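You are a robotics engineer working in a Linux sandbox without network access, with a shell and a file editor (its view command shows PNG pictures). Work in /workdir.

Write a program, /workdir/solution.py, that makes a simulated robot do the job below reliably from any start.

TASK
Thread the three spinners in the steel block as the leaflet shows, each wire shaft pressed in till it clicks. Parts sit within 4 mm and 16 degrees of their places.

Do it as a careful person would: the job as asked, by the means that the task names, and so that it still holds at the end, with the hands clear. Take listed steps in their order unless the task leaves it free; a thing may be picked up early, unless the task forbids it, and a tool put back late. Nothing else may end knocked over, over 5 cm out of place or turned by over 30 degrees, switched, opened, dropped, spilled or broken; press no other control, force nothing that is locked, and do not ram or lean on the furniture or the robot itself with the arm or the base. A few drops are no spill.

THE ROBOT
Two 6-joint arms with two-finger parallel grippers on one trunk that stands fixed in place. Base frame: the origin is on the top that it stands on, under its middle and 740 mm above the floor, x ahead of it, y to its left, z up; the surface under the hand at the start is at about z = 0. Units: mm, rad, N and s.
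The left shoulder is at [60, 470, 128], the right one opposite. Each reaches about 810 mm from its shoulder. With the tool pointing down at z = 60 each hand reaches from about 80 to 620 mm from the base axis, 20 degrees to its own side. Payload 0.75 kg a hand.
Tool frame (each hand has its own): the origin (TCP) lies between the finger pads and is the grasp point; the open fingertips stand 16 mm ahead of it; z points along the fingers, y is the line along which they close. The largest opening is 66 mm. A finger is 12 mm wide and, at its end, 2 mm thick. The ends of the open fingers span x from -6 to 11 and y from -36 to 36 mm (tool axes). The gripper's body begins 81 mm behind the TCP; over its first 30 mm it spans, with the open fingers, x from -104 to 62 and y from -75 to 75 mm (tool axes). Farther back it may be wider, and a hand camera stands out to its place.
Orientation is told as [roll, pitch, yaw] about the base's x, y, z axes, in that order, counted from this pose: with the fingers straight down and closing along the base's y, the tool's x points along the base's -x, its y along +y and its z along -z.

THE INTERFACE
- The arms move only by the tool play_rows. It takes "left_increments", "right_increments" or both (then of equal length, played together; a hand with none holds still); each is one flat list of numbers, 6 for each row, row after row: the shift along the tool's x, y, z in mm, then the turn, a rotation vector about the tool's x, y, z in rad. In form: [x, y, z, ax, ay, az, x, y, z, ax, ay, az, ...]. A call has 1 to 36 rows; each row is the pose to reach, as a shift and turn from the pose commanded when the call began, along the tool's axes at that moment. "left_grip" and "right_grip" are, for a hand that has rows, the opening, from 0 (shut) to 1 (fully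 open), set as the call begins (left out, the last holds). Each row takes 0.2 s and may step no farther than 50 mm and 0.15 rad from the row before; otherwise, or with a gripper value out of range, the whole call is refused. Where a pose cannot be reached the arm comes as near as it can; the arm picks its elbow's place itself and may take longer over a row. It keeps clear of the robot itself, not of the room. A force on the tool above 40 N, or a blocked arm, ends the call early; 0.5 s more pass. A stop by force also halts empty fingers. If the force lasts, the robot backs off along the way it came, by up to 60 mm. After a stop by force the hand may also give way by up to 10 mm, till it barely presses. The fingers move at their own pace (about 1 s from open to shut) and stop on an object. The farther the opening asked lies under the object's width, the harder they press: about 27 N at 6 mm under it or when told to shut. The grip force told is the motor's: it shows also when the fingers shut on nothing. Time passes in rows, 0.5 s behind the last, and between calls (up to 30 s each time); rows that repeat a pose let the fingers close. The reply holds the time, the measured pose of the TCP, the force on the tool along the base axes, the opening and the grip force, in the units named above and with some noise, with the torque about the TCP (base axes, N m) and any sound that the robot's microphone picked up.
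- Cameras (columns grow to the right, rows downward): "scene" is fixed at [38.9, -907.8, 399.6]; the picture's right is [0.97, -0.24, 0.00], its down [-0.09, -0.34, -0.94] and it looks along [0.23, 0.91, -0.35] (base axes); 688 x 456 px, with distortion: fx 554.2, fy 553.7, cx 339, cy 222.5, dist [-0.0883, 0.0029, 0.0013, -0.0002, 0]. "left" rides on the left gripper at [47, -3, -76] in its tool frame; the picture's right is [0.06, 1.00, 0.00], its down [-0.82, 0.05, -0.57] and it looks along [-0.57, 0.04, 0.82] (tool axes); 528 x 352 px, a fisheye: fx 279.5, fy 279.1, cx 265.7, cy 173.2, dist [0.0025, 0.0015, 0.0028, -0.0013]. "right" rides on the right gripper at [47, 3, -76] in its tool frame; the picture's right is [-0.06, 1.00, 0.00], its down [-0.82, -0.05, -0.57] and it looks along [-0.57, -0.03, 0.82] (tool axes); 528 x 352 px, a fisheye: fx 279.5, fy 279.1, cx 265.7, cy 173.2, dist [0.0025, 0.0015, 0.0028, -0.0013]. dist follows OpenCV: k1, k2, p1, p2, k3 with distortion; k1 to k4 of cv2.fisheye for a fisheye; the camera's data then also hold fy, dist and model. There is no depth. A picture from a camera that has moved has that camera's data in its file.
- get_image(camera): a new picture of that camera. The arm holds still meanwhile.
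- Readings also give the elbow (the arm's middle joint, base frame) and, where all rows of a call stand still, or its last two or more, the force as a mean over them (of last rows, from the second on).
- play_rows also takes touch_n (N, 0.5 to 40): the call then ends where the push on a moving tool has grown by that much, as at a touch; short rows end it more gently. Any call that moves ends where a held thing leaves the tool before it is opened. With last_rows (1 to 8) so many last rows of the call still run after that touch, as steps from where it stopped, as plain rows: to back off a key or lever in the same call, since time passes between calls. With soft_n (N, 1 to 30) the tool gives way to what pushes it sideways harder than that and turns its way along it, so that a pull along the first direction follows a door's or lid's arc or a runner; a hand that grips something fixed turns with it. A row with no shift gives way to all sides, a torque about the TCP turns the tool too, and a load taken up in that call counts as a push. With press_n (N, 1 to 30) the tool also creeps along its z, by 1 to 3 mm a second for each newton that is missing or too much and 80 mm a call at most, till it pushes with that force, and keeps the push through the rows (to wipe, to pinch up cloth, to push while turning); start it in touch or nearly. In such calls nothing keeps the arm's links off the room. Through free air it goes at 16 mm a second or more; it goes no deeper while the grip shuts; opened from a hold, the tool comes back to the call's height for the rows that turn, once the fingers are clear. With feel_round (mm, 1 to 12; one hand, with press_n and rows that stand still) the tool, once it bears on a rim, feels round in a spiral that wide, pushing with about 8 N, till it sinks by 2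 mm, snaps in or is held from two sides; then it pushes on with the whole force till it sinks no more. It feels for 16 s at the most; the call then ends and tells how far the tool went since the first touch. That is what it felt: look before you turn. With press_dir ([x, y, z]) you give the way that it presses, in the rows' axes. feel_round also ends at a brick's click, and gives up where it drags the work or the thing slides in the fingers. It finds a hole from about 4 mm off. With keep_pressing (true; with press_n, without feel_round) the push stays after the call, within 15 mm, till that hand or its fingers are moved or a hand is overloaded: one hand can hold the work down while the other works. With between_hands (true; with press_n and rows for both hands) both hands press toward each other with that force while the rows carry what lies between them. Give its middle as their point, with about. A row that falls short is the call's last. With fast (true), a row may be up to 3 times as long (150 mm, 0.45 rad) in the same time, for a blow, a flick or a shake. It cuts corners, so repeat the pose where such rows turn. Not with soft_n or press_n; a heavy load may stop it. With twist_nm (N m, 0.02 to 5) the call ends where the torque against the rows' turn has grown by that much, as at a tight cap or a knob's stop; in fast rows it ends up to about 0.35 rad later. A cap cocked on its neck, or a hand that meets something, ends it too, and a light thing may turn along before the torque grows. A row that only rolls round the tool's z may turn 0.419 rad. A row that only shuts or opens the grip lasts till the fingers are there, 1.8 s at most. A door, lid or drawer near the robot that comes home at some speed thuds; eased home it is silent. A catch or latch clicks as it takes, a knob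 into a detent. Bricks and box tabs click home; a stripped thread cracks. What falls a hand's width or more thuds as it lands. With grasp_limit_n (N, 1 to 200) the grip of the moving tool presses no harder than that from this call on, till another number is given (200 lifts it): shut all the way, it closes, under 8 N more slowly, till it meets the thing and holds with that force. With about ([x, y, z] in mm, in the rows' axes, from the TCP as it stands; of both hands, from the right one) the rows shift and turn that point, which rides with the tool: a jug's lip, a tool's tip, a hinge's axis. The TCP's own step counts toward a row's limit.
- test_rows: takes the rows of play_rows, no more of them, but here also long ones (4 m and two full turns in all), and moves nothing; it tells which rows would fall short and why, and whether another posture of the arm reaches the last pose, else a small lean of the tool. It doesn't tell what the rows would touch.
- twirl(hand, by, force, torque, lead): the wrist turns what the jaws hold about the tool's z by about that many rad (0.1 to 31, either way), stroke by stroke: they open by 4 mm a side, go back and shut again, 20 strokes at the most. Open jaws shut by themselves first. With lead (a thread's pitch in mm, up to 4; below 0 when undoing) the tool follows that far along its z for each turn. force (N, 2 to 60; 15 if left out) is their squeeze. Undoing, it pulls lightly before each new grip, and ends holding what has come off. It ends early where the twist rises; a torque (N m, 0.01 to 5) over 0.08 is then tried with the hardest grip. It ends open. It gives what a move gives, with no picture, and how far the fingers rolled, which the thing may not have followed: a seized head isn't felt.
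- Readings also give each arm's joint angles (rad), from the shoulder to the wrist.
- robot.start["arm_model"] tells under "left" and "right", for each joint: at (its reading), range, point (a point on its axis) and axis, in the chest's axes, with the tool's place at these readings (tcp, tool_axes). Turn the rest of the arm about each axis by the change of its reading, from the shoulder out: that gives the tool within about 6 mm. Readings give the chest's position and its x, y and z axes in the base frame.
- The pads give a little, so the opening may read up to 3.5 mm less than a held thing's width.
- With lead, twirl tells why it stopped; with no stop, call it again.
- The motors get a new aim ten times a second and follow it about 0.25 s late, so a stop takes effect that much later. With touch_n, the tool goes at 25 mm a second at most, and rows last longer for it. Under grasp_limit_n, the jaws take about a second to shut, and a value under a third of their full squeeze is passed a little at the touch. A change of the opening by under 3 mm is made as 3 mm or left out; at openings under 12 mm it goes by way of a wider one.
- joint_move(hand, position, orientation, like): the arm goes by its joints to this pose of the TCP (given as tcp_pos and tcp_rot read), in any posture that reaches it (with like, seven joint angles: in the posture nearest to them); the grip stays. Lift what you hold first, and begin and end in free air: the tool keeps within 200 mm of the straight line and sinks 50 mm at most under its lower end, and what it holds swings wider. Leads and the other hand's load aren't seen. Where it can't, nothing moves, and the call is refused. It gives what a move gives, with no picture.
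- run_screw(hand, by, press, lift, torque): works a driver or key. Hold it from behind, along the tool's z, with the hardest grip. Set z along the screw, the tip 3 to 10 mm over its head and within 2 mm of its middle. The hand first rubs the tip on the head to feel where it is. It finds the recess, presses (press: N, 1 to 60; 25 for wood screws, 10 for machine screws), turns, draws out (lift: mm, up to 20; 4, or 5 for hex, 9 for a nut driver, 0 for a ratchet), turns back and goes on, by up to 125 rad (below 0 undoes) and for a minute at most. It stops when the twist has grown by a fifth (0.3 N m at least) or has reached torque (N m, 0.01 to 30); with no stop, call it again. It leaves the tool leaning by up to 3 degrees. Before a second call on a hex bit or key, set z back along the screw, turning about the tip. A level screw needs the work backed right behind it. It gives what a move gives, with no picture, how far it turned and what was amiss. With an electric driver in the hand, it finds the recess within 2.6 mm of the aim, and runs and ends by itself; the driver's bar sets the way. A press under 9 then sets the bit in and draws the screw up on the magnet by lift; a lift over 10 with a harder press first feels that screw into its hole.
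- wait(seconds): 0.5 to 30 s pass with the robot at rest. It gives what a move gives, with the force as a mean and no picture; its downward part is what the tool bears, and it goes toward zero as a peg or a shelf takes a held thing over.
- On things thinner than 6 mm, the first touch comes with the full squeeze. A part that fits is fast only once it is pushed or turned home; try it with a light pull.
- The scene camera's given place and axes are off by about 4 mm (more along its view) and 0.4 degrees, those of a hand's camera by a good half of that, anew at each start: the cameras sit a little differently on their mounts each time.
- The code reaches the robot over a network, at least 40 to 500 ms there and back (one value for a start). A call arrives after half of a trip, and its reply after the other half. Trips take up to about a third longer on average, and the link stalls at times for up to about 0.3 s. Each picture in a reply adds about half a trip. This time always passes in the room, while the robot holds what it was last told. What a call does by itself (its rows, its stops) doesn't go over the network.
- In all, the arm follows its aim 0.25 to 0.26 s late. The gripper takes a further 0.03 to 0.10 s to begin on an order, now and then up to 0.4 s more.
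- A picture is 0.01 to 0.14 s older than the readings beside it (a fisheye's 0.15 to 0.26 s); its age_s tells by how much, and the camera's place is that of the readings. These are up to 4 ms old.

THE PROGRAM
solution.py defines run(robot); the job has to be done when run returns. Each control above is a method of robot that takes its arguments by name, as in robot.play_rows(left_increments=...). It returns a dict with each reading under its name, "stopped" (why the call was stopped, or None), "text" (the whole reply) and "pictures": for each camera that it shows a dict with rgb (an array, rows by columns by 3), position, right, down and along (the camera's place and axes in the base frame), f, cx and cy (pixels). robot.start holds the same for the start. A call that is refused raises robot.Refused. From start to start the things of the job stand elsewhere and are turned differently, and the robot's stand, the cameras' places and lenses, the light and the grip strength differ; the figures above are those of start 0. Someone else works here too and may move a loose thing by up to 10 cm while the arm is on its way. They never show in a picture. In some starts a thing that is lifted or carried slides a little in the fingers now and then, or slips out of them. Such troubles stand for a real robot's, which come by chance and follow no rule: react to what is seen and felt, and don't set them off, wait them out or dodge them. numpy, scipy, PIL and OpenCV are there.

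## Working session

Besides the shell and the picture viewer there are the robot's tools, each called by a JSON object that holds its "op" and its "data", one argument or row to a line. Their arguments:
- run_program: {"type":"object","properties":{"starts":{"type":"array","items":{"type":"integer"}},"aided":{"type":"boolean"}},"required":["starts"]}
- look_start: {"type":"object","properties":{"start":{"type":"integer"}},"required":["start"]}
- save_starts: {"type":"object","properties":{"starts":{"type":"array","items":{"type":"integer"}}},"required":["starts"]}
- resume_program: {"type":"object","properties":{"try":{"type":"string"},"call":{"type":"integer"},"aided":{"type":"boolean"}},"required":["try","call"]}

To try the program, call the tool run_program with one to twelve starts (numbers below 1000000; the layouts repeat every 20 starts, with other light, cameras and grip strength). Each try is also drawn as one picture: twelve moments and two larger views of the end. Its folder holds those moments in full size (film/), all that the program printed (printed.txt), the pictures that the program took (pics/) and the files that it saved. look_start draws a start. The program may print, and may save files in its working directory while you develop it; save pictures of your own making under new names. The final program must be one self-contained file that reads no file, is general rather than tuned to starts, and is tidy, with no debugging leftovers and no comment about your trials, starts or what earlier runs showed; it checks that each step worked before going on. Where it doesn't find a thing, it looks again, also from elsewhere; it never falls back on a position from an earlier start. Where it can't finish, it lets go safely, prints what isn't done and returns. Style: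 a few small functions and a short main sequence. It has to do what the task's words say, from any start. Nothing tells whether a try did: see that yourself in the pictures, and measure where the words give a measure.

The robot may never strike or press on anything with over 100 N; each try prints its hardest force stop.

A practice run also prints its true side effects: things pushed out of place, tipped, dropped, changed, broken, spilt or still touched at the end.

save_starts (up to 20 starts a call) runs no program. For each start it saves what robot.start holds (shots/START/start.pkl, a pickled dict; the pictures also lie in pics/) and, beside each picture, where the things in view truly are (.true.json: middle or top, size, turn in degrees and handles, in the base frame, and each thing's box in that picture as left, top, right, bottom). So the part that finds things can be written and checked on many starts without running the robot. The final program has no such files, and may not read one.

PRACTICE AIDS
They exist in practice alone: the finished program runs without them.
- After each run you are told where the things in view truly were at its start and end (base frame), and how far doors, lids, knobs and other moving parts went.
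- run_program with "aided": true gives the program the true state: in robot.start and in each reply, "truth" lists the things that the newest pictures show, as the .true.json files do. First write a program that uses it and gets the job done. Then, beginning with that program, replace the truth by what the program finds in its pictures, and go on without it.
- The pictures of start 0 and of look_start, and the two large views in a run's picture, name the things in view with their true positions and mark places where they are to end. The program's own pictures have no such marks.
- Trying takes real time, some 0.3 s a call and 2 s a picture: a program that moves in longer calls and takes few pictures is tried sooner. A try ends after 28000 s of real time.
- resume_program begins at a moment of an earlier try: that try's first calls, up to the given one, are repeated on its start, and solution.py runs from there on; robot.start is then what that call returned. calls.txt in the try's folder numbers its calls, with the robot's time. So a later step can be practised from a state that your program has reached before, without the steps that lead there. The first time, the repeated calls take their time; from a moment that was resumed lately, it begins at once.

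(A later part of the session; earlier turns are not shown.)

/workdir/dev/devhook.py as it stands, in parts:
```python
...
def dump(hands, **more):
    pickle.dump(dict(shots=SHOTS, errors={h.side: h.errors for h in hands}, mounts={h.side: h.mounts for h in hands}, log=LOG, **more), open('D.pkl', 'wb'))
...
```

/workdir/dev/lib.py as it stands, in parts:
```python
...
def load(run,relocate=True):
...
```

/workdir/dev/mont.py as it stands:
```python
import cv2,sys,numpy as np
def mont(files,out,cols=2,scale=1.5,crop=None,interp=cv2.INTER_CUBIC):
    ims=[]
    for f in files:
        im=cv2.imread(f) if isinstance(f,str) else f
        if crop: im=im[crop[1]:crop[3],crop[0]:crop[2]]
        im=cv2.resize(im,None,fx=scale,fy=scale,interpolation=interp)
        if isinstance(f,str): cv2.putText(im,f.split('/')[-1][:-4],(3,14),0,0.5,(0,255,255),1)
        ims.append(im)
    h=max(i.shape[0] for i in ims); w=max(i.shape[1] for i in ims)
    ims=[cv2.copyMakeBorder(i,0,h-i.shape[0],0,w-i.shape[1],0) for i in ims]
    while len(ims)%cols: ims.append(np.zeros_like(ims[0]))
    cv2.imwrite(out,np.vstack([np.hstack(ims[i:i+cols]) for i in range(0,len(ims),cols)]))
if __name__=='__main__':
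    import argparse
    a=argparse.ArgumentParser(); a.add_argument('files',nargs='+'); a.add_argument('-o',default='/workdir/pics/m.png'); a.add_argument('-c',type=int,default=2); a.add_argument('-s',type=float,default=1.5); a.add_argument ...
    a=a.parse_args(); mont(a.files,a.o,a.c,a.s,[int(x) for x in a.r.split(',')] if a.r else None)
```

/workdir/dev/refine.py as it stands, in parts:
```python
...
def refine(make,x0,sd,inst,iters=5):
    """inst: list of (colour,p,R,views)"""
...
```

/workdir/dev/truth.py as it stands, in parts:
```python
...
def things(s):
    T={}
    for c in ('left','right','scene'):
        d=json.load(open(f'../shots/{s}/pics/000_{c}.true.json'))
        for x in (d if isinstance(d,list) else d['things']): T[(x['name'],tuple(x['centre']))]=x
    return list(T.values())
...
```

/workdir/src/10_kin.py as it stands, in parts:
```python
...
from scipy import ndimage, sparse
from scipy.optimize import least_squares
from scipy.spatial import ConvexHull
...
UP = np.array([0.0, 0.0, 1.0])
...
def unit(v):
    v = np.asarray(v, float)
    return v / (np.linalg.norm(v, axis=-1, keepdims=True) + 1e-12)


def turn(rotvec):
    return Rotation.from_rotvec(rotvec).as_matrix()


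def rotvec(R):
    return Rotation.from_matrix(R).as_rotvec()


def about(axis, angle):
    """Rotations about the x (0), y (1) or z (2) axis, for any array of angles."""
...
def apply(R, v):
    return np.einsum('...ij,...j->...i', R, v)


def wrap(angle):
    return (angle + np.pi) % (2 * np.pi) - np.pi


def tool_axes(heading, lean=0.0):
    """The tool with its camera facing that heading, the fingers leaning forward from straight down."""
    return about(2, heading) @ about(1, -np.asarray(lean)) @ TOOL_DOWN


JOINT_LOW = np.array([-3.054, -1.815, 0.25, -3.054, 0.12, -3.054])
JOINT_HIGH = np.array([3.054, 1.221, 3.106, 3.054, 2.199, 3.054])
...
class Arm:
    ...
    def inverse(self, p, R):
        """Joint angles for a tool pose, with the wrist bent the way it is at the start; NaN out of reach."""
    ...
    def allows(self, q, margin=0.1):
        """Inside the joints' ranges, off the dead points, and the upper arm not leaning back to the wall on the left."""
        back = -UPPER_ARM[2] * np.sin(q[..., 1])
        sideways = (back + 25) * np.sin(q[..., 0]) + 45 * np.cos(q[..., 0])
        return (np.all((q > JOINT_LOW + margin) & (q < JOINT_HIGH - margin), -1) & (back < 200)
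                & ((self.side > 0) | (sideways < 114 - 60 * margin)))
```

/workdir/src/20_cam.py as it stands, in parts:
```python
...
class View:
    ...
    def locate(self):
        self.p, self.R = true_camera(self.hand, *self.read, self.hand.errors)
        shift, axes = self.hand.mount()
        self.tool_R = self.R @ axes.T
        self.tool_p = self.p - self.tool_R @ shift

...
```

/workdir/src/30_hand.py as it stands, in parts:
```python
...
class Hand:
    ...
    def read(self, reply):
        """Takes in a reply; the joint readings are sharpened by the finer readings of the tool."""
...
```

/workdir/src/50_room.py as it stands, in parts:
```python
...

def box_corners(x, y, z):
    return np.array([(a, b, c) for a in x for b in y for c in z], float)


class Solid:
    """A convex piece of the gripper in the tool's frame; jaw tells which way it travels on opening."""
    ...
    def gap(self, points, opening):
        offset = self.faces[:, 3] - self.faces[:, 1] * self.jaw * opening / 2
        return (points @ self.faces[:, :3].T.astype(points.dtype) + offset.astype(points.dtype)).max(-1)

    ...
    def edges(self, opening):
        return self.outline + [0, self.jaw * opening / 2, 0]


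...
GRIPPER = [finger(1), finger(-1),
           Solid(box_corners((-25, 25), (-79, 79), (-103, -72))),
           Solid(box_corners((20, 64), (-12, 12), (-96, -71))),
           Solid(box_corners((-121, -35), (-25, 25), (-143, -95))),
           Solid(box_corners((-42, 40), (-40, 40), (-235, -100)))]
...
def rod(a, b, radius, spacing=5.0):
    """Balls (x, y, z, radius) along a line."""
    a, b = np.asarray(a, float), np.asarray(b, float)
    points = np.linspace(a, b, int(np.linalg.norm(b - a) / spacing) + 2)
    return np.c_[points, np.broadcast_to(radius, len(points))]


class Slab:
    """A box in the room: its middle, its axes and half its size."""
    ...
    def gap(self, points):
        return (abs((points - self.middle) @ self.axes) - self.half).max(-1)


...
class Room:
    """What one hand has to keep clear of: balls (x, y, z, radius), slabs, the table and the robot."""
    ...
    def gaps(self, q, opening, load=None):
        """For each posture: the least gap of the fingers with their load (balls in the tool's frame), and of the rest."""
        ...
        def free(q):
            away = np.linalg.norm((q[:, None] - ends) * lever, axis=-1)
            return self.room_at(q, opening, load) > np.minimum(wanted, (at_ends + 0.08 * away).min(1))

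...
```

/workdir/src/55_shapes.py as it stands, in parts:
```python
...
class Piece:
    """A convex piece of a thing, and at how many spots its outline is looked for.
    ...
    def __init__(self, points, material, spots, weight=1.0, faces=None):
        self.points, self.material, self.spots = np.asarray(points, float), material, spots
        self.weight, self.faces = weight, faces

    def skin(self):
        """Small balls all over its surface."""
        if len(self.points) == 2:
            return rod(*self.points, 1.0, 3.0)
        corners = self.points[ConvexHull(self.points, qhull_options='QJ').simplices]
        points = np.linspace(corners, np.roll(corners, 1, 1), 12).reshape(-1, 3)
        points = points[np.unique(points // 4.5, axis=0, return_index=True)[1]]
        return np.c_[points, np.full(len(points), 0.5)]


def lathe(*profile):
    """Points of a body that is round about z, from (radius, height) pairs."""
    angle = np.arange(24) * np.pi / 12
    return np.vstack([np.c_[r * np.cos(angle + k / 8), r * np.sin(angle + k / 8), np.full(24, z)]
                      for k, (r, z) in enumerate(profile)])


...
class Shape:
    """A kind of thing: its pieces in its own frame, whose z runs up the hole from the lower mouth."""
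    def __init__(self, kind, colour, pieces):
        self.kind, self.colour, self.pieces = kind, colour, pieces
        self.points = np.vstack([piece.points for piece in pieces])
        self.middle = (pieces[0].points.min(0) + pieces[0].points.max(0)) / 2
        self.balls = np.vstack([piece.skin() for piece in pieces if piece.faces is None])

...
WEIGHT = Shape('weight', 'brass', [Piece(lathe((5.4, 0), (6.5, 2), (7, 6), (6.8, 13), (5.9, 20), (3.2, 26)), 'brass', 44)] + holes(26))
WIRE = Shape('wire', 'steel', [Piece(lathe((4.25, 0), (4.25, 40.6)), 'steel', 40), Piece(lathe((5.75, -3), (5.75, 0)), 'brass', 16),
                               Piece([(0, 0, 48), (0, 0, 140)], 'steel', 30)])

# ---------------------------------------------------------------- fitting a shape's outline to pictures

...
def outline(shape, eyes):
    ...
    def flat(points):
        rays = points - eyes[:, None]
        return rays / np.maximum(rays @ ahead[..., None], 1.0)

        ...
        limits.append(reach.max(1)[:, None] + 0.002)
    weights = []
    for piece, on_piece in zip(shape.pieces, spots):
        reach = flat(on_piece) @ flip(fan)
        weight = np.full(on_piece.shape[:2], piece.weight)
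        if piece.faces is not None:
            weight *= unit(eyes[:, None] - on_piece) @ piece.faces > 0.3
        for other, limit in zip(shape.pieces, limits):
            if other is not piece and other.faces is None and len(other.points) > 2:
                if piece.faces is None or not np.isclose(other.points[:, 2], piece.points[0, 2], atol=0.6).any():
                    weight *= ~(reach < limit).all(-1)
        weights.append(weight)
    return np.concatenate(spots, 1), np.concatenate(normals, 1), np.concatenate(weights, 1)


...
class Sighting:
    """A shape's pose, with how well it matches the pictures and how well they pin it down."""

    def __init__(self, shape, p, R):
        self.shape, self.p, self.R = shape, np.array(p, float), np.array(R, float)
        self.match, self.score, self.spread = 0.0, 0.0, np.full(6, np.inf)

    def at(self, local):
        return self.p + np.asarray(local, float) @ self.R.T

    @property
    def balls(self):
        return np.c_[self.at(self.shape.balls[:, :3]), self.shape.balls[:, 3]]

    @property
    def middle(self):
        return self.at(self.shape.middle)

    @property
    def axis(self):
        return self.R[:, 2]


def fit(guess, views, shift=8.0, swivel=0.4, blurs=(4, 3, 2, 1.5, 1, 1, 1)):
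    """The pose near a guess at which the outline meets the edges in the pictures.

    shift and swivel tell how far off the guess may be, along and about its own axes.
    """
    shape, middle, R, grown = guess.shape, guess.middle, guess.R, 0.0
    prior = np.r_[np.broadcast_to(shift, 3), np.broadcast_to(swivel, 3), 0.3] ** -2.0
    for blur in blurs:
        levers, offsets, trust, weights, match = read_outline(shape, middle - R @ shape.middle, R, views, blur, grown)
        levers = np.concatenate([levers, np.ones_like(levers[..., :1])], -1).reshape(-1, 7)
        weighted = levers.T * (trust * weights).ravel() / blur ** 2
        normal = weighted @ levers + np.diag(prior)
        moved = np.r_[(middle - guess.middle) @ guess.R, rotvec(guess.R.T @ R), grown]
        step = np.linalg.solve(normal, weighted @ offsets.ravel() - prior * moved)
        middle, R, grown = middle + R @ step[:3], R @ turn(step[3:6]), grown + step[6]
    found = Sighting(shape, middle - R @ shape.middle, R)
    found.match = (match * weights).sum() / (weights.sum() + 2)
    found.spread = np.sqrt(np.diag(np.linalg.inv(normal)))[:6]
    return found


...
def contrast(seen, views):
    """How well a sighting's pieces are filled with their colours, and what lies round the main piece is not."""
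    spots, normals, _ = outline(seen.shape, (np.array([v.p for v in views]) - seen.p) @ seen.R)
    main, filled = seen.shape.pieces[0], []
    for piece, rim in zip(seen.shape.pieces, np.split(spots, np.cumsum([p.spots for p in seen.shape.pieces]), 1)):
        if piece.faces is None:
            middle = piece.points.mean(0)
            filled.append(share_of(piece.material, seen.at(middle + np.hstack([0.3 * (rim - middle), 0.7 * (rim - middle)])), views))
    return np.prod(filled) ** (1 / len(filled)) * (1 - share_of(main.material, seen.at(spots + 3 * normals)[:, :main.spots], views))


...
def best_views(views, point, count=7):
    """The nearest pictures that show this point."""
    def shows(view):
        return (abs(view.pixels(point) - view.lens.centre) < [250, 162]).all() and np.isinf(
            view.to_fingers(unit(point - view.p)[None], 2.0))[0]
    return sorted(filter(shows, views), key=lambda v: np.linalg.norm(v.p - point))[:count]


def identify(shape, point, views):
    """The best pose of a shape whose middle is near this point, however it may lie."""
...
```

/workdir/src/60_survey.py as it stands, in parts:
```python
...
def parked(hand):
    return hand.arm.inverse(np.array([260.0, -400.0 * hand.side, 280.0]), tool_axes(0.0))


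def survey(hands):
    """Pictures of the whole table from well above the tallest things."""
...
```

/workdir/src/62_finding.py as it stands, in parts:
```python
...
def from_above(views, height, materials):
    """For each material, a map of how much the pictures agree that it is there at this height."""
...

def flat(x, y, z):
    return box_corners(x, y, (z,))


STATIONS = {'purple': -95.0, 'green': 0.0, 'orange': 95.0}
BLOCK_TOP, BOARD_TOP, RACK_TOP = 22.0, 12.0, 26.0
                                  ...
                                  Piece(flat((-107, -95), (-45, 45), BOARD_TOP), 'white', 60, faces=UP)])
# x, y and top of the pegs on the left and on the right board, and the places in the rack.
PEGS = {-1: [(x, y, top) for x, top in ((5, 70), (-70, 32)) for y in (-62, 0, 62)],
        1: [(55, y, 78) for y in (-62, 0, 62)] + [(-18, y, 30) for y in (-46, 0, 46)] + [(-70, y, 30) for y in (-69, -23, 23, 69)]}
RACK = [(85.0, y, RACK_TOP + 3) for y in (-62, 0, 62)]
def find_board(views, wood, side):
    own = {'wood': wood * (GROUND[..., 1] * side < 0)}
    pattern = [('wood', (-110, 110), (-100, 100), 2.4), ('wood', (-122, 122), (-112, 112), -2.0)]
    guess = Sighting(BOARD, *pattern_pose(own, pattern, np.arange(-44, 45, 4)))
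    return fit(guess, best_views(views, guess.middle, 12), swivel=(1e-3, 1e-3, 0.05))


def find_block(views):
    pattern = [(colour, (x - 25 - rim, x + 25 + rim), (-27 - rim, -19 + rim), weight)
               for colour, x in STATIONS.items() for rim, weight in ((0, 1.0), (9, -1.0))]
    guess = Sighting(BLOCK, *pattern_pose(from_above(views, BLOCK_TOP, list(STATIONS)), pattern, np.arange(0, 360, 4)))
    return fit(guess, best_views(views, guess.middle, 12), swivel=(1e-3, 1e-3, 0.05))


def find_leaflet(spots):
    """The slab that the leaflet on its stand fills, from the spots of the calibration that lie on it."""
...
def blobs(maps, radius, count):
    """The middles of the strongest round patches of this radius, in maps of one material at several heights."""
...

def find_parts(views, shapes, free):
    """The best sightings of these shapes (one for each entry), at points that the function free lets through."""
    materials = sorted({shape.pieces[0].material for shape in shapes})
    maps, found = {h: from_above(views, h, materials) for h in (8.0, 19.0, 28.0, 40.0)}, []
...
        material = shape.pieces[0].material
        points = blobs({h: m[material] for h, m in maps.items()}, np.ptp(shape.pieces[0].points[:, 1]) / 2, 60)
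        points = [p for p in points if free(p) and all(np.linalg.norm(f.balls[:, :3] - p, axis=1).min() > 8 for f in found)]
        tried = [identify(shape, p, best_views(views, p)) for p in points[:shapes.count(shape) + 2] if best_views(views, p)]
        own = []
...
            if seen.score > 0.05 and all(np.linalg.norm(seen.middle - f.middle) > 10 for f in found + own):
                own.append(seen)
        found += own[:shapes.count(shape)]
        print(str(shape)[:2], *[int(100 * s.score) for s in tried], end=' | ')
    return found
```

View /workdir/pics/m.png

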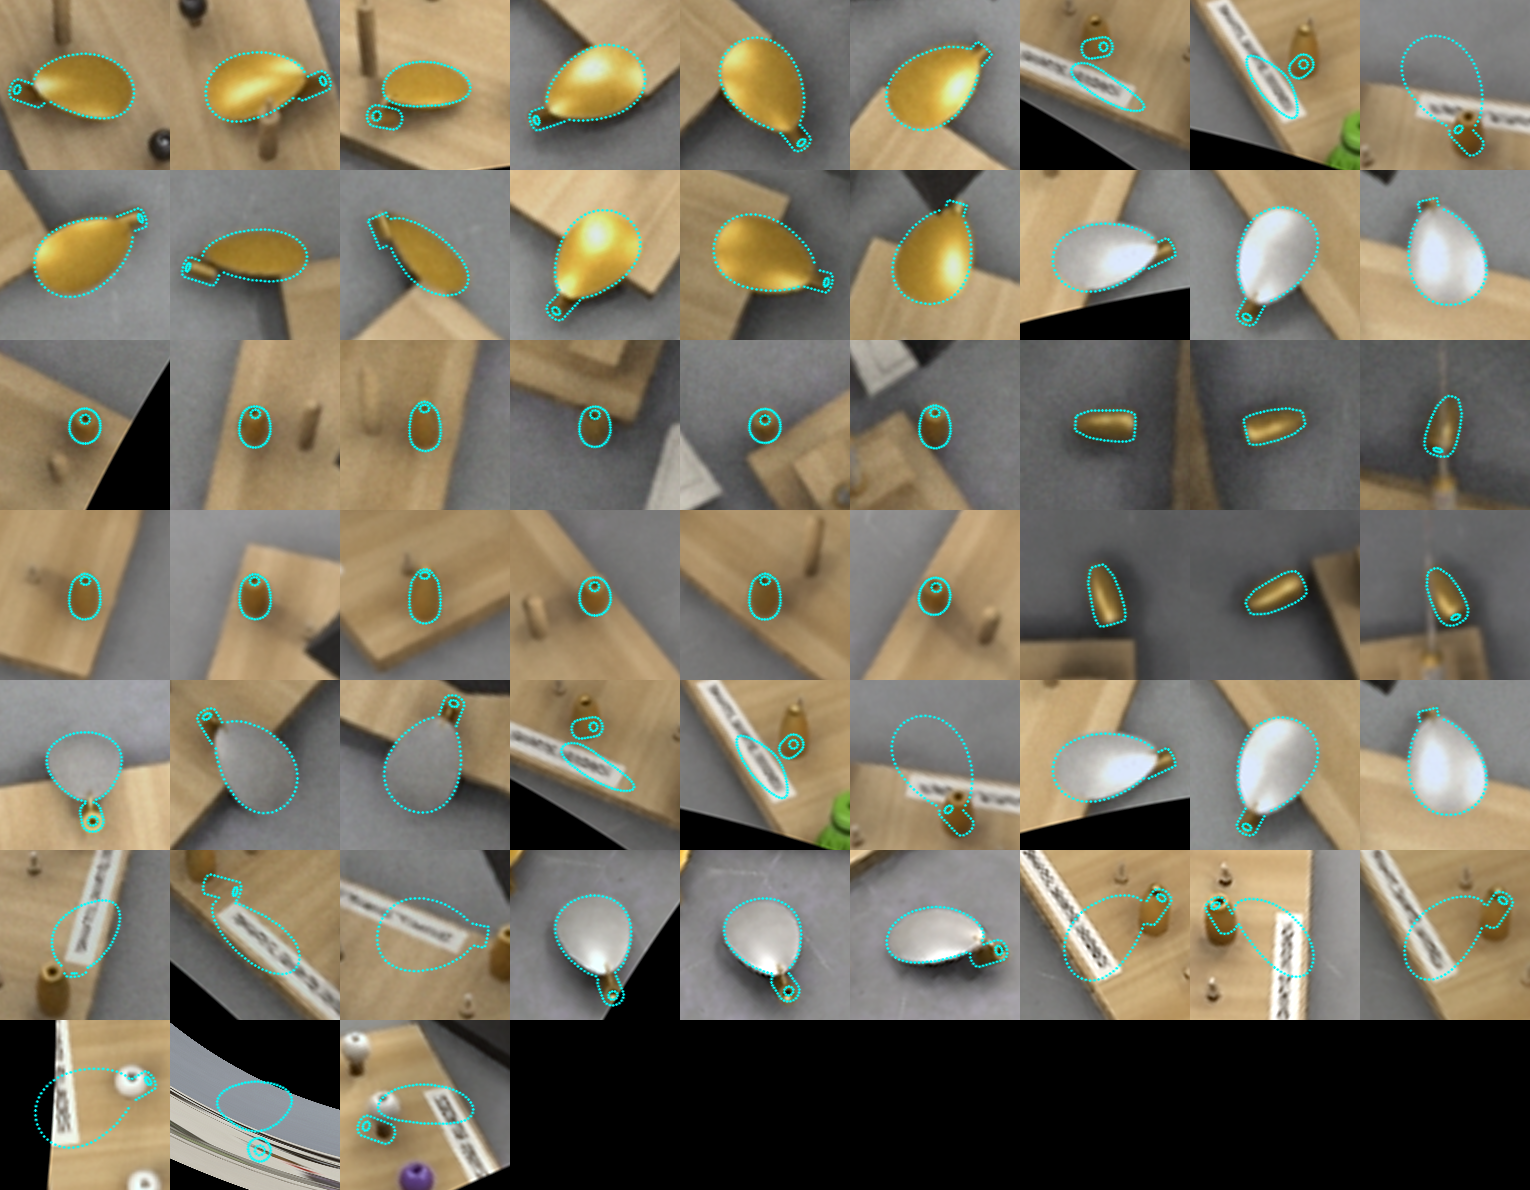

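```bash
cd /workdir/dev
grep -l snap m*.py; tail -42 m5.py; cat t13.py | head -30
```

```text
    B+=[rod((x,y,12),(x,y,70),r) for x,y,r in ((266,299,16),(350,166,16),(341,230,5),(333,292,5))]
    B+=[rod((x,y,12),(x,y,36),8) for x,y in ((303,200),(354,287),(272,160),(265,222))]
    B+=[rod((378,400,15),(378,420,15),17),rod((342,345,7),(342,363,7),7)]
    B+=[rod((x,y,12),(x,y,85),5) for x,y in ((371,-253),(364,-317),(358,-380))]
    B+=[rod((x,y,12),(x,y,32),7) for x,y in ((232,-376),(241,-284),(236,-330),(290,-312),(286,-358),(246,-238),(295,-267))]
    B+=[np.array([[340,-329,12,20],[430,-370,5,20],[281,-387,12,20.]])]
    B+=[rod((0,0,0),(-150,0,500),60,30)]
    S=[Slab((333,232,6),about(2,np.radians(8)),(110,100,6)),Slab((310,-310,6),about(2,np.radians(-6)),(110,100,6)),Slab((331,-10,11),about(2,np.radians(166)),(130,30,11)),
       Slab((505+70+10,20,120),about(1,np.radians(30)),(12,220,160)),Slab((0,1595,0),np.eye(3),(2000,1000,2000)),Slab((0,-1595,0),np.eye(3),(2000,1000,2000))]
    return np.vstack(B),S
CAL=[[0.006363, 0.004304, 0.000909, -0.043011, 0.020802, -0.034083, -0.309362, -4.157966, 1.024074, -0.000412, 0.001016, 0.001395], [0.002416, 0.000345, 0.001117, 0.017455, -0.015117, -0.029081, 1.052687, 1.577068, 4.229184, -0.001258, 0.003723, 0.002831]]

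def travel(h,goal,B,S,op=66,need=10):
    rng=np.random.default_rng(0); q0=h.joints
    need=min(need,np.min(clearance(np.array([q0,goal]),h.side,op,B,S))-1)
    def free(a,b):
        q=np.linspace(a,b,int(abs(a-b).max()/0.03)+2)
        if not within_limits(q,0.03).all(): return False
        f,g=clearance(q,h.side,op,B,S); m=np.minimum(f,g)
        return m.min()>need
    if free(q0,goal): return h.swing(goal)
    for k in range(400):
        mid=(q0+goal)/2+rng.normal(size=6)*np.array([1,1,1,.5,1,.5])*(0.1+k*0.002)+[0,0,-0.2,0,0,0]
        if free(q0,mid) and free(mid,goal): h.swing(mid); return h.swing(goal)
    raise Stopped('no way')
def run(robot):
    L,R=Hand(robot,'left'),Hand(robot,'right'); rad=np.radians
    resume(robot,(L,R),'018_start9'); Rt=L.pose[1]
    def say(t): print(t,L.pose[0],np.degrees(rotvec(L.pose[1]@Rt.T)),'F',L.reply['left_force'],L.opening,[l for l in L.reply['text'].split('\n') if not l.startswith(('left','right','t:','chest'))])
    try:
        say('start'); L.grip(16,4); p=np.array([330.3,-6.1,21.4+2+2.5+2])-Rt@[8,0,16]
        L.line(p,Rt,step=3); say('low'); L.grip(0,6); say('shut'); keep(L.look(),'in'); keep(R.look(),'side')
        p0,R0=forward(L.aim,-1)[:2]; base=L.aim.copy(); fwd=unit(Rt[:,2]*[1,1,0])
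        for d in (4,8,12,16,20,25,30,35,40):
            aim=inverse(p0-[0,0,d]-0.2*d*fwd,R0,-1)
            L.send([(aim+L.aim)/2]+[aim]*3); say('d%d'%d)
            if 'click' in L.reply['text']: print(L.reply.keys()); break
        keep(L.look(),'in'); keep(R.look(),'side')
        L.send([(aim+base)/2,base,base,base]); say('back')
        L.grip(30,5); say('open'); keep(L.look(),'in'); keep(R.look(),'side')
        p=L.pose[0]; L.line(p-Rt[:,2]*30,Rt); L.line(p-Rt[:,2]*30+[0,0,100],Rt); keep(L.look(),'in')
    finally: dump((L,R))
from lib import *
V,H,D=load('017_start9'); ims=[]
for tag,X,col in (('blade60',[436,-371,12],'gold'),('blade45',[281,-388,20],'gold'),('silver',[340,-329,20],'silver')):
    vs=[v for v in V if v.tag==tag]; sh=blade(col); F=[]; t=time.time()
    for hd in np.arange(12)*np.pi/6:
        R=about(2,hd)@about(1,-np.radians(50)); f=fit(Sighting(sh,np.array(X)-R@sh.middle,R),vs,blurs=(12,9,7,5,4,3,2,1.5,1,1)); F.append(f)
    print(time.time()-t,[round(f.match,2) for f in F]); f=max(F,key=lambda f:f.match); print(f.middle,np.degrees(np.arccos(f.axis[2])),f.spread)
    ims+=[draw(v,f,mm=75,px=380) for v in vs]
mont(ims,'../pics/m.png',4,1.0)
```

```bash
cd /workdir && python3 - <<'E'
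p='src/10_kin.py'; s=open(p).read()
s=s.rstrip('\n')+'''

    def strain(self, q):
        """Zero in postures that move precisely; it grows near full stretch, a straight wrist and the joints' ends."""
        to_ends = np.minimum(q - JOINT_LOW, JOINT_HIGH - q).min(-1)
        return short_of(q[..., 2], 0.85, 0.3) + short_of(q[..., 4], 0.5, 0.25) + short_of(to_ends, 0.3, 0.2)


'''
s=s.replace('''def tool_axes(''','''def short_of(value, wanted, scale):
    """A cost for falling short of what is wanted."""
    return (np.maximum(wanted - value, 0) / scale) ** 2


def grid(*values):
    """All combinations of these values, a row each."""
    return np.stack(np.meshgrid(*values, indexing='ij'), -1).reshape(-1, len(values)).astype(float)


def tool_axes(''')
open(p,'w').write(s)

p='src/50_room.py'; s=open(p).read()
s=s.replace('''def box_corners(x, y, z):
    return np.array([(a, b, c) for a in x for b in y for c in z], float)


''','').replace('box_corners','grid')
open(p,'w').write(s)

p='src/55_shapes.py'; s=open(p).read()
s=s.replace('''        self.weight, self.faces = weight, faces

''','''        self.weight, self.faces = weight, faces
        self.hull = ConvexHull(self.points) if faces is None and len(points) > 2 else None

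''').replace("corners = self.points[ConvexHull(self.points, qhull_options='QJ').simplices]","corners = self.points[self.hull.simplices]")
s=s.replace("if other is not piece and other.faces is None and len(other.points) > 2:","if other is not piece and other.hull:")
s=s.replace('''    @property
    def balls(self):''','''    def depth_of(self, points):
        """How far inside the thing each point lies; below zero outside."""
        local = np.c_[(points - self.p) @ self.R, np.ones(len(points))]
        return np.max([-(local @ piece.hull.equations.T).max(1) for piece in self.shape.pieces if piece.hull], 0)

    def in_frame(self, p, R):
        """The same pose, told in the frame (p, R)."""
        return Sighting(self.shape, (self.p - p) @ R, R.T @ self.R)

    def from_frame(self, p, R):
        return Sighting(self.shape, p + R @ self.p, R @ self.R)

    @property
    def balls(self):''')
a=s.index("WIRE = Shape("); b=s.index("# ---------------------------------------------------------------- fitting")
s=s[:a]+'''WIRE_TIP, EYE_END = 142.0, -17.0
WIRE = Shape('wire', 'steel', [Piece(lathe((4.25, 0), (4.25, 40.6)), 'steel', 40), Piece(lathe((5.75, -3), (5.75, 0)), 'brass', 16),
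                               Piece(lathe((4.0, 40.6), (1.5, 44.7)), 'brass', 12),
                               Piece([(0, 0, 47), (0, 0, WIRE_TIP)], 'steel', 30)])


'''+s[b:]
s=s.replace("        if piece.faces is None:\n            middle","        if piece.hull:\n            middle")
s=s.replace('''def fit(guess, views, shift=8.0, swivel=0.4, blurs=(4, 3, 2, 1.5, 1, 1, 1)):
    """The pose near a guess at which the outline meets the edges in the pictures.

    shift and swivel tell how far off the guess may be, along and about its own axes.
    """
    shape, middle, R, grown = guess.shape, guess.middle, guess.R, 0.0
    prior = np.r_[np.broadcast_to(shift, 3), np.broadcast_to(swivel, 3), 0.3] ** -2.0
''','''def fit(guess, views, shift=8.0, swivel=0.4, blurs=(4, 3, 2, 1.5, 1, 1, 1), axes=np.eye(3)):
    """The pose near a guess at which the outline meets the edges in the pictures.

    shift and swivel tell how far off the guess may be, along and about the given axes.
    """
    shape, middle, R, grown = guess.shape, guess.middle, guess.R, 0.0
    own = guess.R.T @ axes
    prior = block_diag(*(own / np.square(leeway) @ own.T for leeway in (shift, swivel)), 0.3 ** -2)
''').replace("weighted @ levers + np.diag(prior)","weighted @ levers + prior").replace("- prior * moved)","- prior @ moved)")
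open(p,'w').write(s)
p='src/10_kin.py'; s=open(p).read()
s=s.replace("from scipy.optimize","from scipy.linalg import block_diag\nfrom scipy.optimize")
open(p,'w').write(s)

p='src/62_finding.py'; s=open(p).read()
s=s.replace('''def flat(x, y, z):
    return box_corners(x, y, (z,))


''','')
a=s.index("STATIONS = "); b=s.index("# x, y and top of the pegs")
s=s[:a]+'''def marks(colour, x):
    """The hole and the coloured label of one station of the block."""
    return [Piece(lathe((4.8, BLOCK_TOP)) + [x, 0, 0], 'hole', 24, faces=UP),
            Piece(grid((x - 25, x + 25), (-27, -19), BLOCK_TOP + 0.4), colour, 40, faces=UP)]


STATIONS = {'purple': -95.0, 'green': 0.0, 'orange': 95.0}
BLOCK_TOP, BOARD_TOP, RACK_TOP = 22.0, 12.0, 26.0
BLOCK = Shape('block', 'steel', [Piece(grid((-130, 130), (-30, 30), (0, BLOCK_TOP)), 'steel', 60, 0.15)]
              + [piece for station in STATIONS.items() for piece in marks(*station)])
BOARD = Shape('board', 'wooden', [Piece(grid((-110, 110), (-100, 100), (0, BOARD_TOP)), 'wood', 120, 0.3),
                                  Piece(grid((-107, -95), (-45, 45), BOARD_TOP), 'white', 60, faces=UP)])
'''+s[b:]
a=s.index("def find_parts(")
s=s[:a]+'''def find_parts(views, shapes, free, known):
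    """The best sightings of these shapes (one for each entry), at points that free lets through and off the known things."""
    materials = sorted({shape.pieces[0].material for shape in shapes})
    maps, found = {h: from_above(views, h, materials) for h in (8.0, 19.0, 28.0, 40.0)}, []

    def vacant(points):
        return all(thing.depth_of(np.atleast_2d(points)).max() < -1.5 for thing in known + found)

    for shape in sorted(set(shapes), key=lambda s: (s.kind == 'bead', s is SILVER, s is WEIGHT, str(s))):
        main = shape.pieces[0]
        points = blobs({h: m[main.material] for h, m in maps.items()}, np.ptp(main.points[:, 1]) / 2, 60)
        points = [p for p in points if free(p) and vacant(p) and len(best_views(views, p)) > 1]
        tried = [identify(shape, p, best_views(views, p)) for p in points[:shapes.count(shape) + 3]]
        for seen in sorted(tried, key=lambda s: -s.score):
            cores = seen.at([piece.points.mean(0) for piece in shape.pieces if piece.hull])
            if seen.score > 0.05 and vacant(cores) and sum(f.shape is shape for f in found) < shapes.count(shape):
                found.append(seen)
    return found
'''
open(p,'w').write(s)
p='src/55_shapes.py'; s=open(p).read()
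s=s.replace("self.balls = np.vstack([piece.skin() for piece in pieces if piece.faces is None])","self.balls = np.vstack([np.zeros((0, 4))] + [piece.skin() for piece in pieces if piece.faces is None])")
open(p,'w').write(s)
E
cat > src/64_bench.py <<'E'


# ---------------------------------------------------------------- what is known of the table

def upright(thing, height):
    """The same thing, level and at this height."""
    return Sighting(thing.shape, np.r_[thing.p[:2], height], about(2, np.arctan2(thing.R[1, 0], thing.R[0, 0])))


class Bench:
    """The two hands, the fixtures, the loose parts and what is on each wire so far."""

    def __init__(self, hands):
        self.hands, self.stacks, self.loose = hands, {colour: [] for colour in STATIONS}, []
        self.views, self.boards, self.block, self.leaflet = [], {}, None, None

    def other(self, hand):
        return self.hands[hand is self.hands[0]]

    def take_stock(self, views):
        """Finds the fixtures and all the parts that aren't threaded yet in the pictures of a survey."""
        wood = from_above(views, BOARD_TOP, ['wood'])['wood']
        self.views, self.boards = views, {side: find_board(views, wood, side) for side in PEGS}
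        self.block = find_block(views)
        wanted = [shape for colour, stack in self.stacks.items()
                  for shape in [step[colour] for step in STEPS if colour in step][len(stack):]]
        racked = [fit(Sighting(WIRE, p, np.eye(3)), best_views(views, p + 50 * UP), 3.0, 0.03) for p in self.boards[-1].at(RACK)]
        wires = sorted(racked, key=lambda w: -w.match)[:wanted.count(WIRE)]
        labels = [Slab(board.at((-101, 0, 0)), board.R, (6, 45, BOARD_TOP + 2)) for board in self.boards.values()]
        barred = labels + [self.leaflet, Slab(self.block.p, self.block.R, (130, 30, BLOCK_TOP))]
        self.loose = wires + find_parts(views, [s for s in wanted if s is not WIRE],
                                        lambda p: min(slab.gap(p) for slab in barred) > 0, wires + self.threaded())

    def level(self):
        """Tilts and lifts the frame so that the things rest at the known heights of table, boards, pegs and rack."""
        feet = [self.block.p] + [board.at((-101, 0, 0)) for board in self.boards.values()]
        for thing in self.loose:
            points = thing.at(thing.shape.points)
            foot = points[points[:, 2].argmin()]
            rests = np.array([RACK_TOP] if thing.shape is WIRE else [0, BOARD_TOP, 20.0])
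            feet.append(foot - UP * rests[abs(foot[2] - self.block.p[2] - rests).argmin()])
        rows = np.c_[np.array(feet)[:, :2], np.ones(len(feet))]
        plane = least_squares(lambda c: rows @ c - np.array(feet)[:, 2], [0, 0, self.block.p[2]], loss='cauchy').x
        p, R = plane[2] * UP, turn([plane[1], -plane[0], 0])
        for arm in (hand.arm for hand in self.hands):
            arm.shoulder, arm.axes = (arm.shoulder - p) @ R, R.T @ arm.axes
        for view in self.views:
            view.locate()
        self.loose = [thing.in_frame(p, R) for thing in self.loose]
        self.block = upright(self.block.in_frame(p, R), 0)
        self.boards = {side: upright(board.in_frame(p, R), 0) for side, board in self.boards.items()}

    def threaded(self):
        return [thing for stack in self.stacks.values() for thing in stack]

    def hole(self, colour):
        return self.block.at((STATIONS[colour], 0, BLOCK_TOP))

    def room(self, hand, but=None):
        """What this hand has to keep clear of, leaving out one thing."""
        balls = [thing.balls for thing in self.loose + self.threaded() if thing is not but]
        balls += [rod(board.at((x, y, BOARD_TOP)), board.at((x, y, top - 3.5)), 3.5)
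                  for side, board in self.boards.items() for x, y, top in PEGS[side]]
        slabs = [Slab(board.p, board.R, (110, 100, BOARD_TOP)) for board in self.boards.values()]
        slabs += [Slab(self.boards[-1].at((84, 0, 0)), self.boards[-1].R, (13, 86, RACK_TOP)),
                  Slab(self.block.p, self.block.R, (130, 30, BLOCK_TOP)), self.leaflet]
        return Room(hand, self.other(hand), balls, slabs)
E
cat > src/66_plan.py <<'E'


# ---------------------------------------------------------------- choosing grasps and postures

# For each kind: its width between the pads, the heights on its axis at which it may be held, and where its hole begins.
WIDTH = {'wire': 8.5, 'skirt': 15.0, 'weight': 14.0, 'bead': 13.0, 'blade': 9.0}
HOLD_AT = {'wire': (2.0,), 'skirt': (41.0,), 'weight': (7.0, 10.0), 'bead': (6.0,), 'blade': (7.0, 10.0)}
MOUTH = {'wire': EYE_END, 'skirt': 34.0, 'weight': 0.0, 'bead': 0.0, 'blade': 0.0}
# Points on the pads (tool x and z) that may hold a part, with a cost. A wire is held with a finger's corner on its flange.
PADS = np.array([(2.5, 8, 0), (2.5, 11, 0.15), (5.5, 12, 0.5), (-0.5, 12, 0.5), (7, 13.5, 1.5), (-2, 13.5, 1.5)])
WIRE_PADS = np.array([(8, 16, 0), (-3, 16, 0)])
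SKIRT_SEAT = 8.0


def seat_of(bench, colour, shape):
    """Where the foot of the next thing at this station is to end."""
    stack = bench.stacks[colour]
    if shape is WIRE:
        return bench.hole(colour) + 3 * UP
    if shape.kind == 'skirt':
        return stack[0].at((0, 0, SKIRT_SEAT))
    top = stack[-1].p[2] + max(piece.points[:, 2].max() for piece in stack[-1].shape.pieces if piece.hull)
    return stack[0].at((0, 0, top - stack[0].p[2]))


def entry_of(bench, colour, shape):
    """The point that the mouth of the next thing at this station has to pass."""
    return bench.hole(colour) if shape is WIRE else bench.stacks[colour][0].at((0, 0, WIRE_TIP))


def room_cost(room, q, opening, least=0.6):
    """The cost of how little room each posture leaves; infinite where there is too little."""
    fine, cost = room.hand.arm.allows(q, 0.06), np.full(len(q), np.inf)
    if fine.any():
        front, rest = room.gaps(q[fine], opening)
        cost[fine] = np.where((front > least) & (rest > 4), short_of(front, 3.0, 1.6) + short_of(rest, 14, 6), np.inf)
    return cost


def descents(bench, room, colour, held, headings):
    """For each heading of a held thing over its station: a cost, and how far above its seat the hand has to let go."""
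    kind, arm = held.shape.kind, room.hand.arm
    seat, entry = seat_of(bench, colour, held.shape), entry_of(bench, colour, held.shape)
    fall = entry[2] - seat[2] - MOUTH[kind]
    above = np.r_[fall + max(MOUTH[kind], 0) + 20, np.maximum(fall - 7, 0) * np.array([1, 0.7, 0.45, 0.25, 0.12]), 3, 1]
    R = about(2, headings) @ held.R.T
    q = arm.inverse((seat + above[:, None] * UP)[:, None] - R @ held.p, R)
    costs = np.full(q.shape[:2], np.inf)
    for k in range(len(above)):
        going = np.isfinite(costs[k - 1]) & (abs(q[k] - q[k - 1]).max(1) < 1.2) if k else np.ones(len(headings), bool)
        costs[k, going] = room_cost(room, q[k, going], WIDTH[kind] + 3, -0.5) + arm.strain(q[k, going]) * (1 if k < 2 else 0.3)
    total = np.maximum.accumulate(np.nan_to_num(costs, nan=np.inf, posinf=np.inf))[1:] + above[1:, None] / (0.5 if kind == 'wire' else 12)
    return total.min(0), above[1:][total.argmin(0)]


def heading_error(bench, heading):
    return wrap(heading - np.arctan2(bench.block.R[1, 0], bench.block.R[0, 0]) - BLADE_HEADING)


def best_descent(bench, room, colour, held, step=6):
    """The cost, the thing's heading and the height of letting go for the best way to bring it down at its station."""
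    headings = np.radians(np.arange(0, 360, step)) - heading_error(bench, 0.0)
    costs, above = descents(bench, room, colour, held, headings)
    if held.shape.kind == 'blade':
        off = abs(heading_error(bench, headings))
        costs = costs + 0.8 * (off > 0.01) + 0.3 * off
    return costs.min(), headings[costs.argmin()], above[costs.argmin()]


def holds(shape):
    """Ways to hold a shape: the TCP and the tool's axes in its frame, the tool's lean from its axis, and a cost."""
    pads = WIRE_PADS if shape is WIRE else PADS
    leans = (-50, -45, 45, 50) if shape is WIRE else np.arange(-110, 111, 10)
    sides = np.r_[-30:31:15, 150:211:15] if shape.kind == 'blade' else np.arange(0, 360, 10)
    lean, side, height, pad = grid(np.radians(leans), np.radians(sides), HOLD_AT[shape.kind], range(len(pads))).T
    x, z, cost = pads[pad.astype(int)].T
    R = tool_axes(side, lean)
    cost = cost + 0.1 * (height - height.min()) + 0.5 * (lean - 0.5) ** 2 * (lean > 0) + (1.5 + 0.3 * lean ** 2) * (lean < -0.05)
    cost += 0.2 * (abs(lean) < 0.05) + 3 * np.sin(side) ** 2 * (shape.kind == 'blade')
    if shape is WIRE:
        cost[x * lean < 0] = np.inf
    return height[:, None] * UP - apply(R, np.c_[x, 0 * x, z]), R, lean, cost


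class Grasp:
    def __init__(self, hand, p, R, opening, cost):
        self.hand, self.p, self.R, self.opening, self.cost = hand, p, R, opening, cost


def plan_grasp(bench, hand, thing, onward, near=None):
    """The best grasp of a thing, or None. onward gives the cost of going on with the thing, told in the tool's frame."""
    arm, width, room = hand.arm, WIDTH[thing.shape.kind], bench.room(hand)
    if thing.shape.kind != 'blade' and thing.axis[2] < 0.99:
        level = unit(np.cross(UP, thing.axis))
        thing = Sighting(thing.shape, thing.p, np.c_[np.cross(level, thing.axis), level, thing.axis])
    local_p, local_R, lean, cost = holds(thing.shape)
    p, R = thing.at(local_p), thing.R @ local_R
    q = arm.inverse(p, R)
    cost = np.where(arm.allows(q, 0.08) & (R[:, 2, 2] < -0.3), cost + arm.strain(q) + 6 * R[:, 2, 1] ** 2, np.inf)
    if near is not None:
        cost += np.minimum(4 * np.linalg.norm(rotvec(R @ near.T), axis=1), 1.0)
    for value in np.unique(lean[np.isfinite(cost)]):
        k = np.flatnonzero(lean == value)[cost[lean == value].argmin()]
        cost[lean == value] += onward(thing.in_frame(p[k], R[k]))
    best, order = None, np.argsort(cost)[:np.isfinite(cost).sum()]
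    for some in np.array_split(order, len(order) // 150 + 1):
        if not len(some) or best and cost[some[0]] > best.cost:
            break
        own = ((thing.balls[:, :3] - p[some, None]) @ R[some]).astype(np.float32)
        some = some[np.min([solid.gap(own, width + 2).min(1) for solid in GRIPPER], 0) > 0.4]
        for slack, extra in ((13.0, 0.0), (8.0, 0.8)):
            worst = np.zeros(len(some))
            for back, rise, opening in ((0, 0, width + slack), (9, 0, width + slack), (18, 0, width + slack), (30, 0, width + slack)):
                going = np.isfinite(worst)
                moved = arm.inverse(p[some[going]] - back * R[some[going], :, 2] + rise * UP, R[some[going]])
                worst[going] = np.maximum(worst[going], room_cost(room, moved, opening))
            total = cost[some] + worst + extra
            if len(some) and total.min() < (best.cost if best else np.inf):
                k = some[total.argmin()]
                best = Grasp(hand, p[k], R[k], width + slack, total.min())
                best.lean, best.local = lean[k], local_p[k]
    return best
E
cd dev && cat >> lib.py <<'E'
def offline_bench(s,redo=False):
    V,H,D=load('026_start%d'%s); hands=(H[-1],H[1]); b=Bench(hands); b.leaflet=find_leaflet(D['spots'])
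    fn='/workdir/dev/bench%d.pkl'%s
    if redo or not os.path.exists(fn):
        b.take_stock(V); pickle.dump(([(x.p,x.R) for x in (b.boards[-1],b.boards[1],b.block)],[(str(x.shape),x.p,x.R) for x in b.loose]),open(fn,'wb'))
    F,L=pickle.load(open(fn,'rb')); b.views=V; b.boards={-1:Sighting(BOARD,*F[0]),1:Sighting(BOARD,*F[1])}; b.block=Sighting(BLOCK,*F[2]); b.loose=[Sighting(SHAPES[n],p,R) for n,p,R in L]
    b.level()
    for h in hands: h.joints=parked(h); h.opening=66
    return b,D
import os
SHAPES={str(x):x for st in STEPS for x in st.values()}
E
cat > t27.py <<'E'
from lib import *
for s in map(int,sys.argv[1:]):
    b,D=offline_bench(s); out=[]; t=time.time()
    for step in STEPS:
        for colour,shape in step.items():
            best=None
            for hand in b.hands:
                room=b.room(hand)
                for th in [x for x in b.loose if x.shape is shape]:
                    if th.p[1]*hand.side>60: continue
                    g=plan_grasp(b,hand,th,lambda held:best_descent(b,room,colour,held,15)[0])
                    if g and (best is None or g.cost<best[0].cost): best=g,th
            if best is None: th=[x for x in b.loose if x.shape is shape][0]; out.append('%s NONE(%d,%s)'%(shape.kind,np.degrees(np.arccos(th.axis[2])),th.p.round()))
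            else:
                g,th=best; c,hd,ab=best_descent(b,b.room(g.hand,th),colour,th.in_frame(g.p,g.R))
                out.append('%s%d:%d c%.1f/%.1f%s%s'%(shape.kind[:2],np.degrees(np.arccos(th.axis[2])),np.degrees(g.lean).round(),g.cost,c,' ^%d'%ab if ab>1 else '',' h%d'%np.degrees(heading_error(b,hd)) if shape.kind=='blade' else ''))
            b.loose.remove(th); b.stacks[colour].append(Sighting(shape,seat_of(b,colour,shape),about(2,-heading_error(b,0.))))
    print(s,'%.0fs'%(time.time()-t),' | '.join(out),flush=True)
E
(python3 t27.py 0 1 2 > /tmp/a 2>&1 & python3 t27.py 6 7 8 > /tmp/b 2>&1; wait; cat /tmp/a /tmp/b)
```

```text
0 38s wi0:50 c1.7/1.7 | wi0:50 c1.7/1.7 | wi0:45 c2.1/1.7 | sk69:90 c1.6/0.1 | sk0:40 c0.3/0.1 | sk0:40 c0.1/0.1 | we1:10 c2.0/0.5 ^3 | we0:0 c2.4/0.7 ^3 | we87:90 c5.3/1.4 ^9 | be6:20 c0.1/0.1 | be5:30 c0.3/0.2 | be71:40 c0.3/0.3 ^3 | be85:50 c0.6/0.5 | bl45:30 c2.9/1.2 h-65 | bl43:40 c4.2/1.4 h-90 | bl121:90 c3.3/1.8 ^7 h48 | be3:30 c0.1/0.1 | be5:40 c0.3/0.3 | be1:30 c0.1/0.1
1 44s wi0:50 c1.7/1.7 | wi0:50 c1.7/1.7 | wi0:50 c4.9/6.1 | sk8:40 c0.3/0.1 | sk1:50 c0.5/0.2 | sk0:70 c0.9/0.4 | we1:20 c1.6/0.1 | we0:20 c1.7/0.1 | we0:40 c4.4/1.9 ^19 | be10:20 c0.2/0.2 | be2:20 c0.1/0.1 | be1:20 c0.1/0.1 | be0:30 c0.4/0.4 | blade NONE(59,[ 463. -351.    0.]) | blade NONE(61,[ 390. -194.    1.]) | bl59:40 c4.0/0.1 h0 | be1:30 c0.1/0.1 | be8:30 c0.1/0.1 | be1:30 c0.1/0.1
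2 46s wi0:50 c1.7/1.7 | wi0:50 c1.7/1.7 | wi0:50 c2.2/1.8 | sk0:40 c0.3/0.1 | sk103:100 c6.7/2.0 ^11 | sk0:40 c0.2/0.1 | we0:20 c1.4/0.3 | we0:20 c1.4/0.3 | we2:20 c1.5/0.3 | be10:30 c0.2/0.1 | be3:20 c0.1/0.1 | be5:20 c0.2/0.1 | be1:20 c0.3/0.3 ^3 | bl44:-30 c4.2/1.0 h-18 | bl59:40 c5.6/1.0 h-23 | bl59:-40 c4.5/0.1 h0 | be3:30 c0.1/0.1 | bead NONE(50,[ 199.  264.    9.]) | be7:30 c0.1/0.1
6 66s wi0:50 c1.7/1.7 | wi0:50 c1.7/1.7 | wi0:50 c1.9/1.7 | sk0:40 c0.1/0.1 | sk103:-100 c12.0/7.8 ^93 | sk0:40 c0.2/0.1 | we1:30 c1.6/0.1 | we0:30 c5.9/0.1 | weight NONE(80,[ 229. -311.   11.]) | be8:20 c0.1/0.1 | be2:20 c0.1/0.1 | be4:20 c0.1/0.1 | be21:10 c0.3/0.3 ^3 | bl44:30 c2.0/0.1 h0 | bl44:-30 c4.0/1.2 h59 | blade NONE(44,[ 275. -249.   14.]) | be1:30 c0.1/0.1 | be13:30 c0.1/0.1 | be3:30 c0.1/0.1
7 59s wi0:50 c1.7/1.7 | wi0:50 c1.7/1.7 | wi0:50 c1.7/1.7 | sk0:40 c0.1/0.1 | sk0:40 c0.3/0.1 | sk103:-100 c11.1/7.8 ^93 | we1:30 c1.6/0.1 | we2:20 c2.3/0.1 | weight NONE(85,[ 412. -171.    9.]) | be6:40 c0.3/0.3 ^3 | be1:20 c0.1/0.1 | be2:20 c0.1/0.1 | be3:50 c0.6/0.4 | bl44:30 c3.1/1.1 h42 | blade NONE(40,[ 386. -193.   13.]) | bl45:40 c3.5/1.1 h48 | be4:30 c0.3/0.2 ^3 | be9:30 c0.1/0.1 | be7:40 c0.5/0.2 ^1
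8 49s wi0:50 c1.7/1.7 | wi0:45 c2.3/2.1 | wire NONE(0,[ 382.  189.   29.]) | sk0:40 c0.3/0.1 | sk0:40 c0.3/0.1 | sk0:40 c0.1/0.1 | we1:20 c1.7/0.1 | we1:20 c1.7/0.1 | we91:-90 c11.5/4.7 ^55 | be11:20 c0.1/0.1 | be2:20 c0.1/0.1 | be0:40 c0.3/0.3 ^3 | be1:20 c0.3/0.3 ^3 | bl121:-90 c5.2/2.6 ^10 h84 | blade NONE(59,[ 232. -122.    2.]) | bl44:-40 c4.9/1.0 h-18 | be3:30 c0.1/0.1 | be46:40 c0.3/0.1 | be0:30 c0.1/0.1
```

```bash
cd /workdir/dev && cat > t28.py <<'E'
from lib import *
def fing(jaw,w=(-30,30),z=-73): return Solid(np.vstack([grid((-5,9.5),(0,3*jaw),16),grid(w,(0,38*jaw),z)]),jaw)
for name,FI in (('old',GRIPPER[:2]),('new',[fing(1),fing(-1)])):
  for tilt in (45,60,-120):
    R0=about(1,-np.radians(tilt)); low=(GOLD.pieces[1].points if tilt>0 else GOLD.points)@R0.T; th=Sighting(GOLD,[0,0,-low[:,2].min()],R0); print(name,tilt,th.at([0,0,7]),end=': ')
    for lean in range(-100,101,20):
        best=(-9,0)
        for h in (5,7,9,11):
            for x,z in grid((-2,0,2.5,5,7),(8,10,12,13.5)):
                for side in (0,np.pi):
                    Rl=tool_axes(side,np.radians(lean)); p=th.at(h*UP-Rl@[x,0,z]); R=th.R@Rl
                    own=(th.balls[:,:3]-p)@R; sh=len(GOLD.pieces[0].skin()); g=min(s.gap(own[:sh],9).min() for s in FI); t=min((p+s.edges(9)@R.T)[:,2].min() for s in FI); body=min((p+s.edges(9)@R.T)[:,2].min() for s in GRIPPER[2:])
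                    inside=min(x+5,9.5-x,16-z,14-h)
                    if body>4 and g>0.3 and t>1 and inside>best[0]: best=(inside,'%d/%d:h%d x%.0f z%.0f'%(lean,side>0,h,x,z))
        if best[0]>0: print(best[1],end=' | ')
    print()
E
python3 t28.py; python3 - <<'E'
import cv2,glob
print(sorted(glob.glob('/workdir/runs/012_start9/pics/*'))[:30])
E
```

```text
old 45 [-4.95  0.    8.13]: -40/0:h11 x-2 z10 | -20/0:h11 x-2 z12 | 0/0:h11 x0 z12 | 20/1:h11 x5 z10 | 40/1:h9 x7 z14 | 
old 60 [-6.06  0.    7.4 ]: -40/0:h11 x-2 z12 | -20/0:h11 x0 z14 | 20/1:h11 x5 z14 | 40/1:h9 x7 z14 | 
old -120 [  6.06   0.    10.13]: -100/1:h5 x2 z8 | -80/1:h5 x2 z10 | -60/1:h5 x7 z14 | 80/0:h5 x2 z10 | 100/0:h5 x2 z8 | 
new 45 [-4.95  0.    8.13]: -40/0:h9 x-2 z12 | -20/0:h9 x0 z12 | 0/0:h11 x0 z12 | 20/1:h9 x5 z12 | 40/1:h11 x5 z8 | 60/1:h11 x7 z10 | 
new 60 [-6.06  0.    7.4 ]: -40/0:h11 x-2 z12 | -20/0:h11 x0 z14 | 20/1:h11 x2 z12 | 40/1:h11 x5 z12 | 60/1:h11 x7 z10 | 
new -120 [  6.06   0.    10.13]: -100/1:h5 x2 z8 | -80/1:h5 x2 z10 | -60/1:h5 x7 z14 | 80/0:h5 x2 z10 | 100/0:h5 x2 z8 | 
['/workdir/runs/012_start9/pics/000_left.json', '/workdir/runs/012_start9/pics/000_left.png', '/workdir/runs/012_start9/pics/000_right.json', '/workdir/runs/012_start9/pics/000_right.png', '/workdir/runs/012_start9/pics/000_scene.json', '/workdir/runs/012_start9/pics/000_scene.png', '/workdir/runs/012_start9/pics/009_left.json', '/workdir/runs/012_start9/pics/009_left.png', '/workdir/runs/012_start9/pics/010_right.json', '/workdir/runs/012_start9/pics/010_right.png', '/workdir/runs/012_start9/pics/012_left.json', '/workdir/runs/012_start9/pics/012_left.png', '/workdir/runs/012_start9/pics/013_right.json', '/workdir/runs/012_start9/pics/013_right.png', '/workdir/runs/012_start9/pics/015_left.json', '/workdir/runs/012_start9/pics/015_left.png',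 '/workdir/runs/012_start9/pics/016_right.json', '/workdir/runs/012_start9/pics/016_right.png', '/workdir/runs/012_start9/pics/019_left.json', '/workdir/runs/012_start9/pics/019_left.png', '/workdir/runs/012_start9/pics/020_right.json', '/workdir/runs/012_start9/pics/020_right.png', '/workdir/runs/012_start9/pics/022_left.json', '/workdir/runs/012_start9/pics/022_left.png', '/workdir/runs/012_start9/pics/023_right.json', '/workdir/runs/012_start9/pics/023_right.png', '/workdir/runs/012_start9/pics/026_left.json', '/workdir/runs/012_start9/pics/026_left.png', '/workdir/runs/012_start9/pics/027_right.json', '/workdir/runs/012_start9/pics/027_right.png']
```

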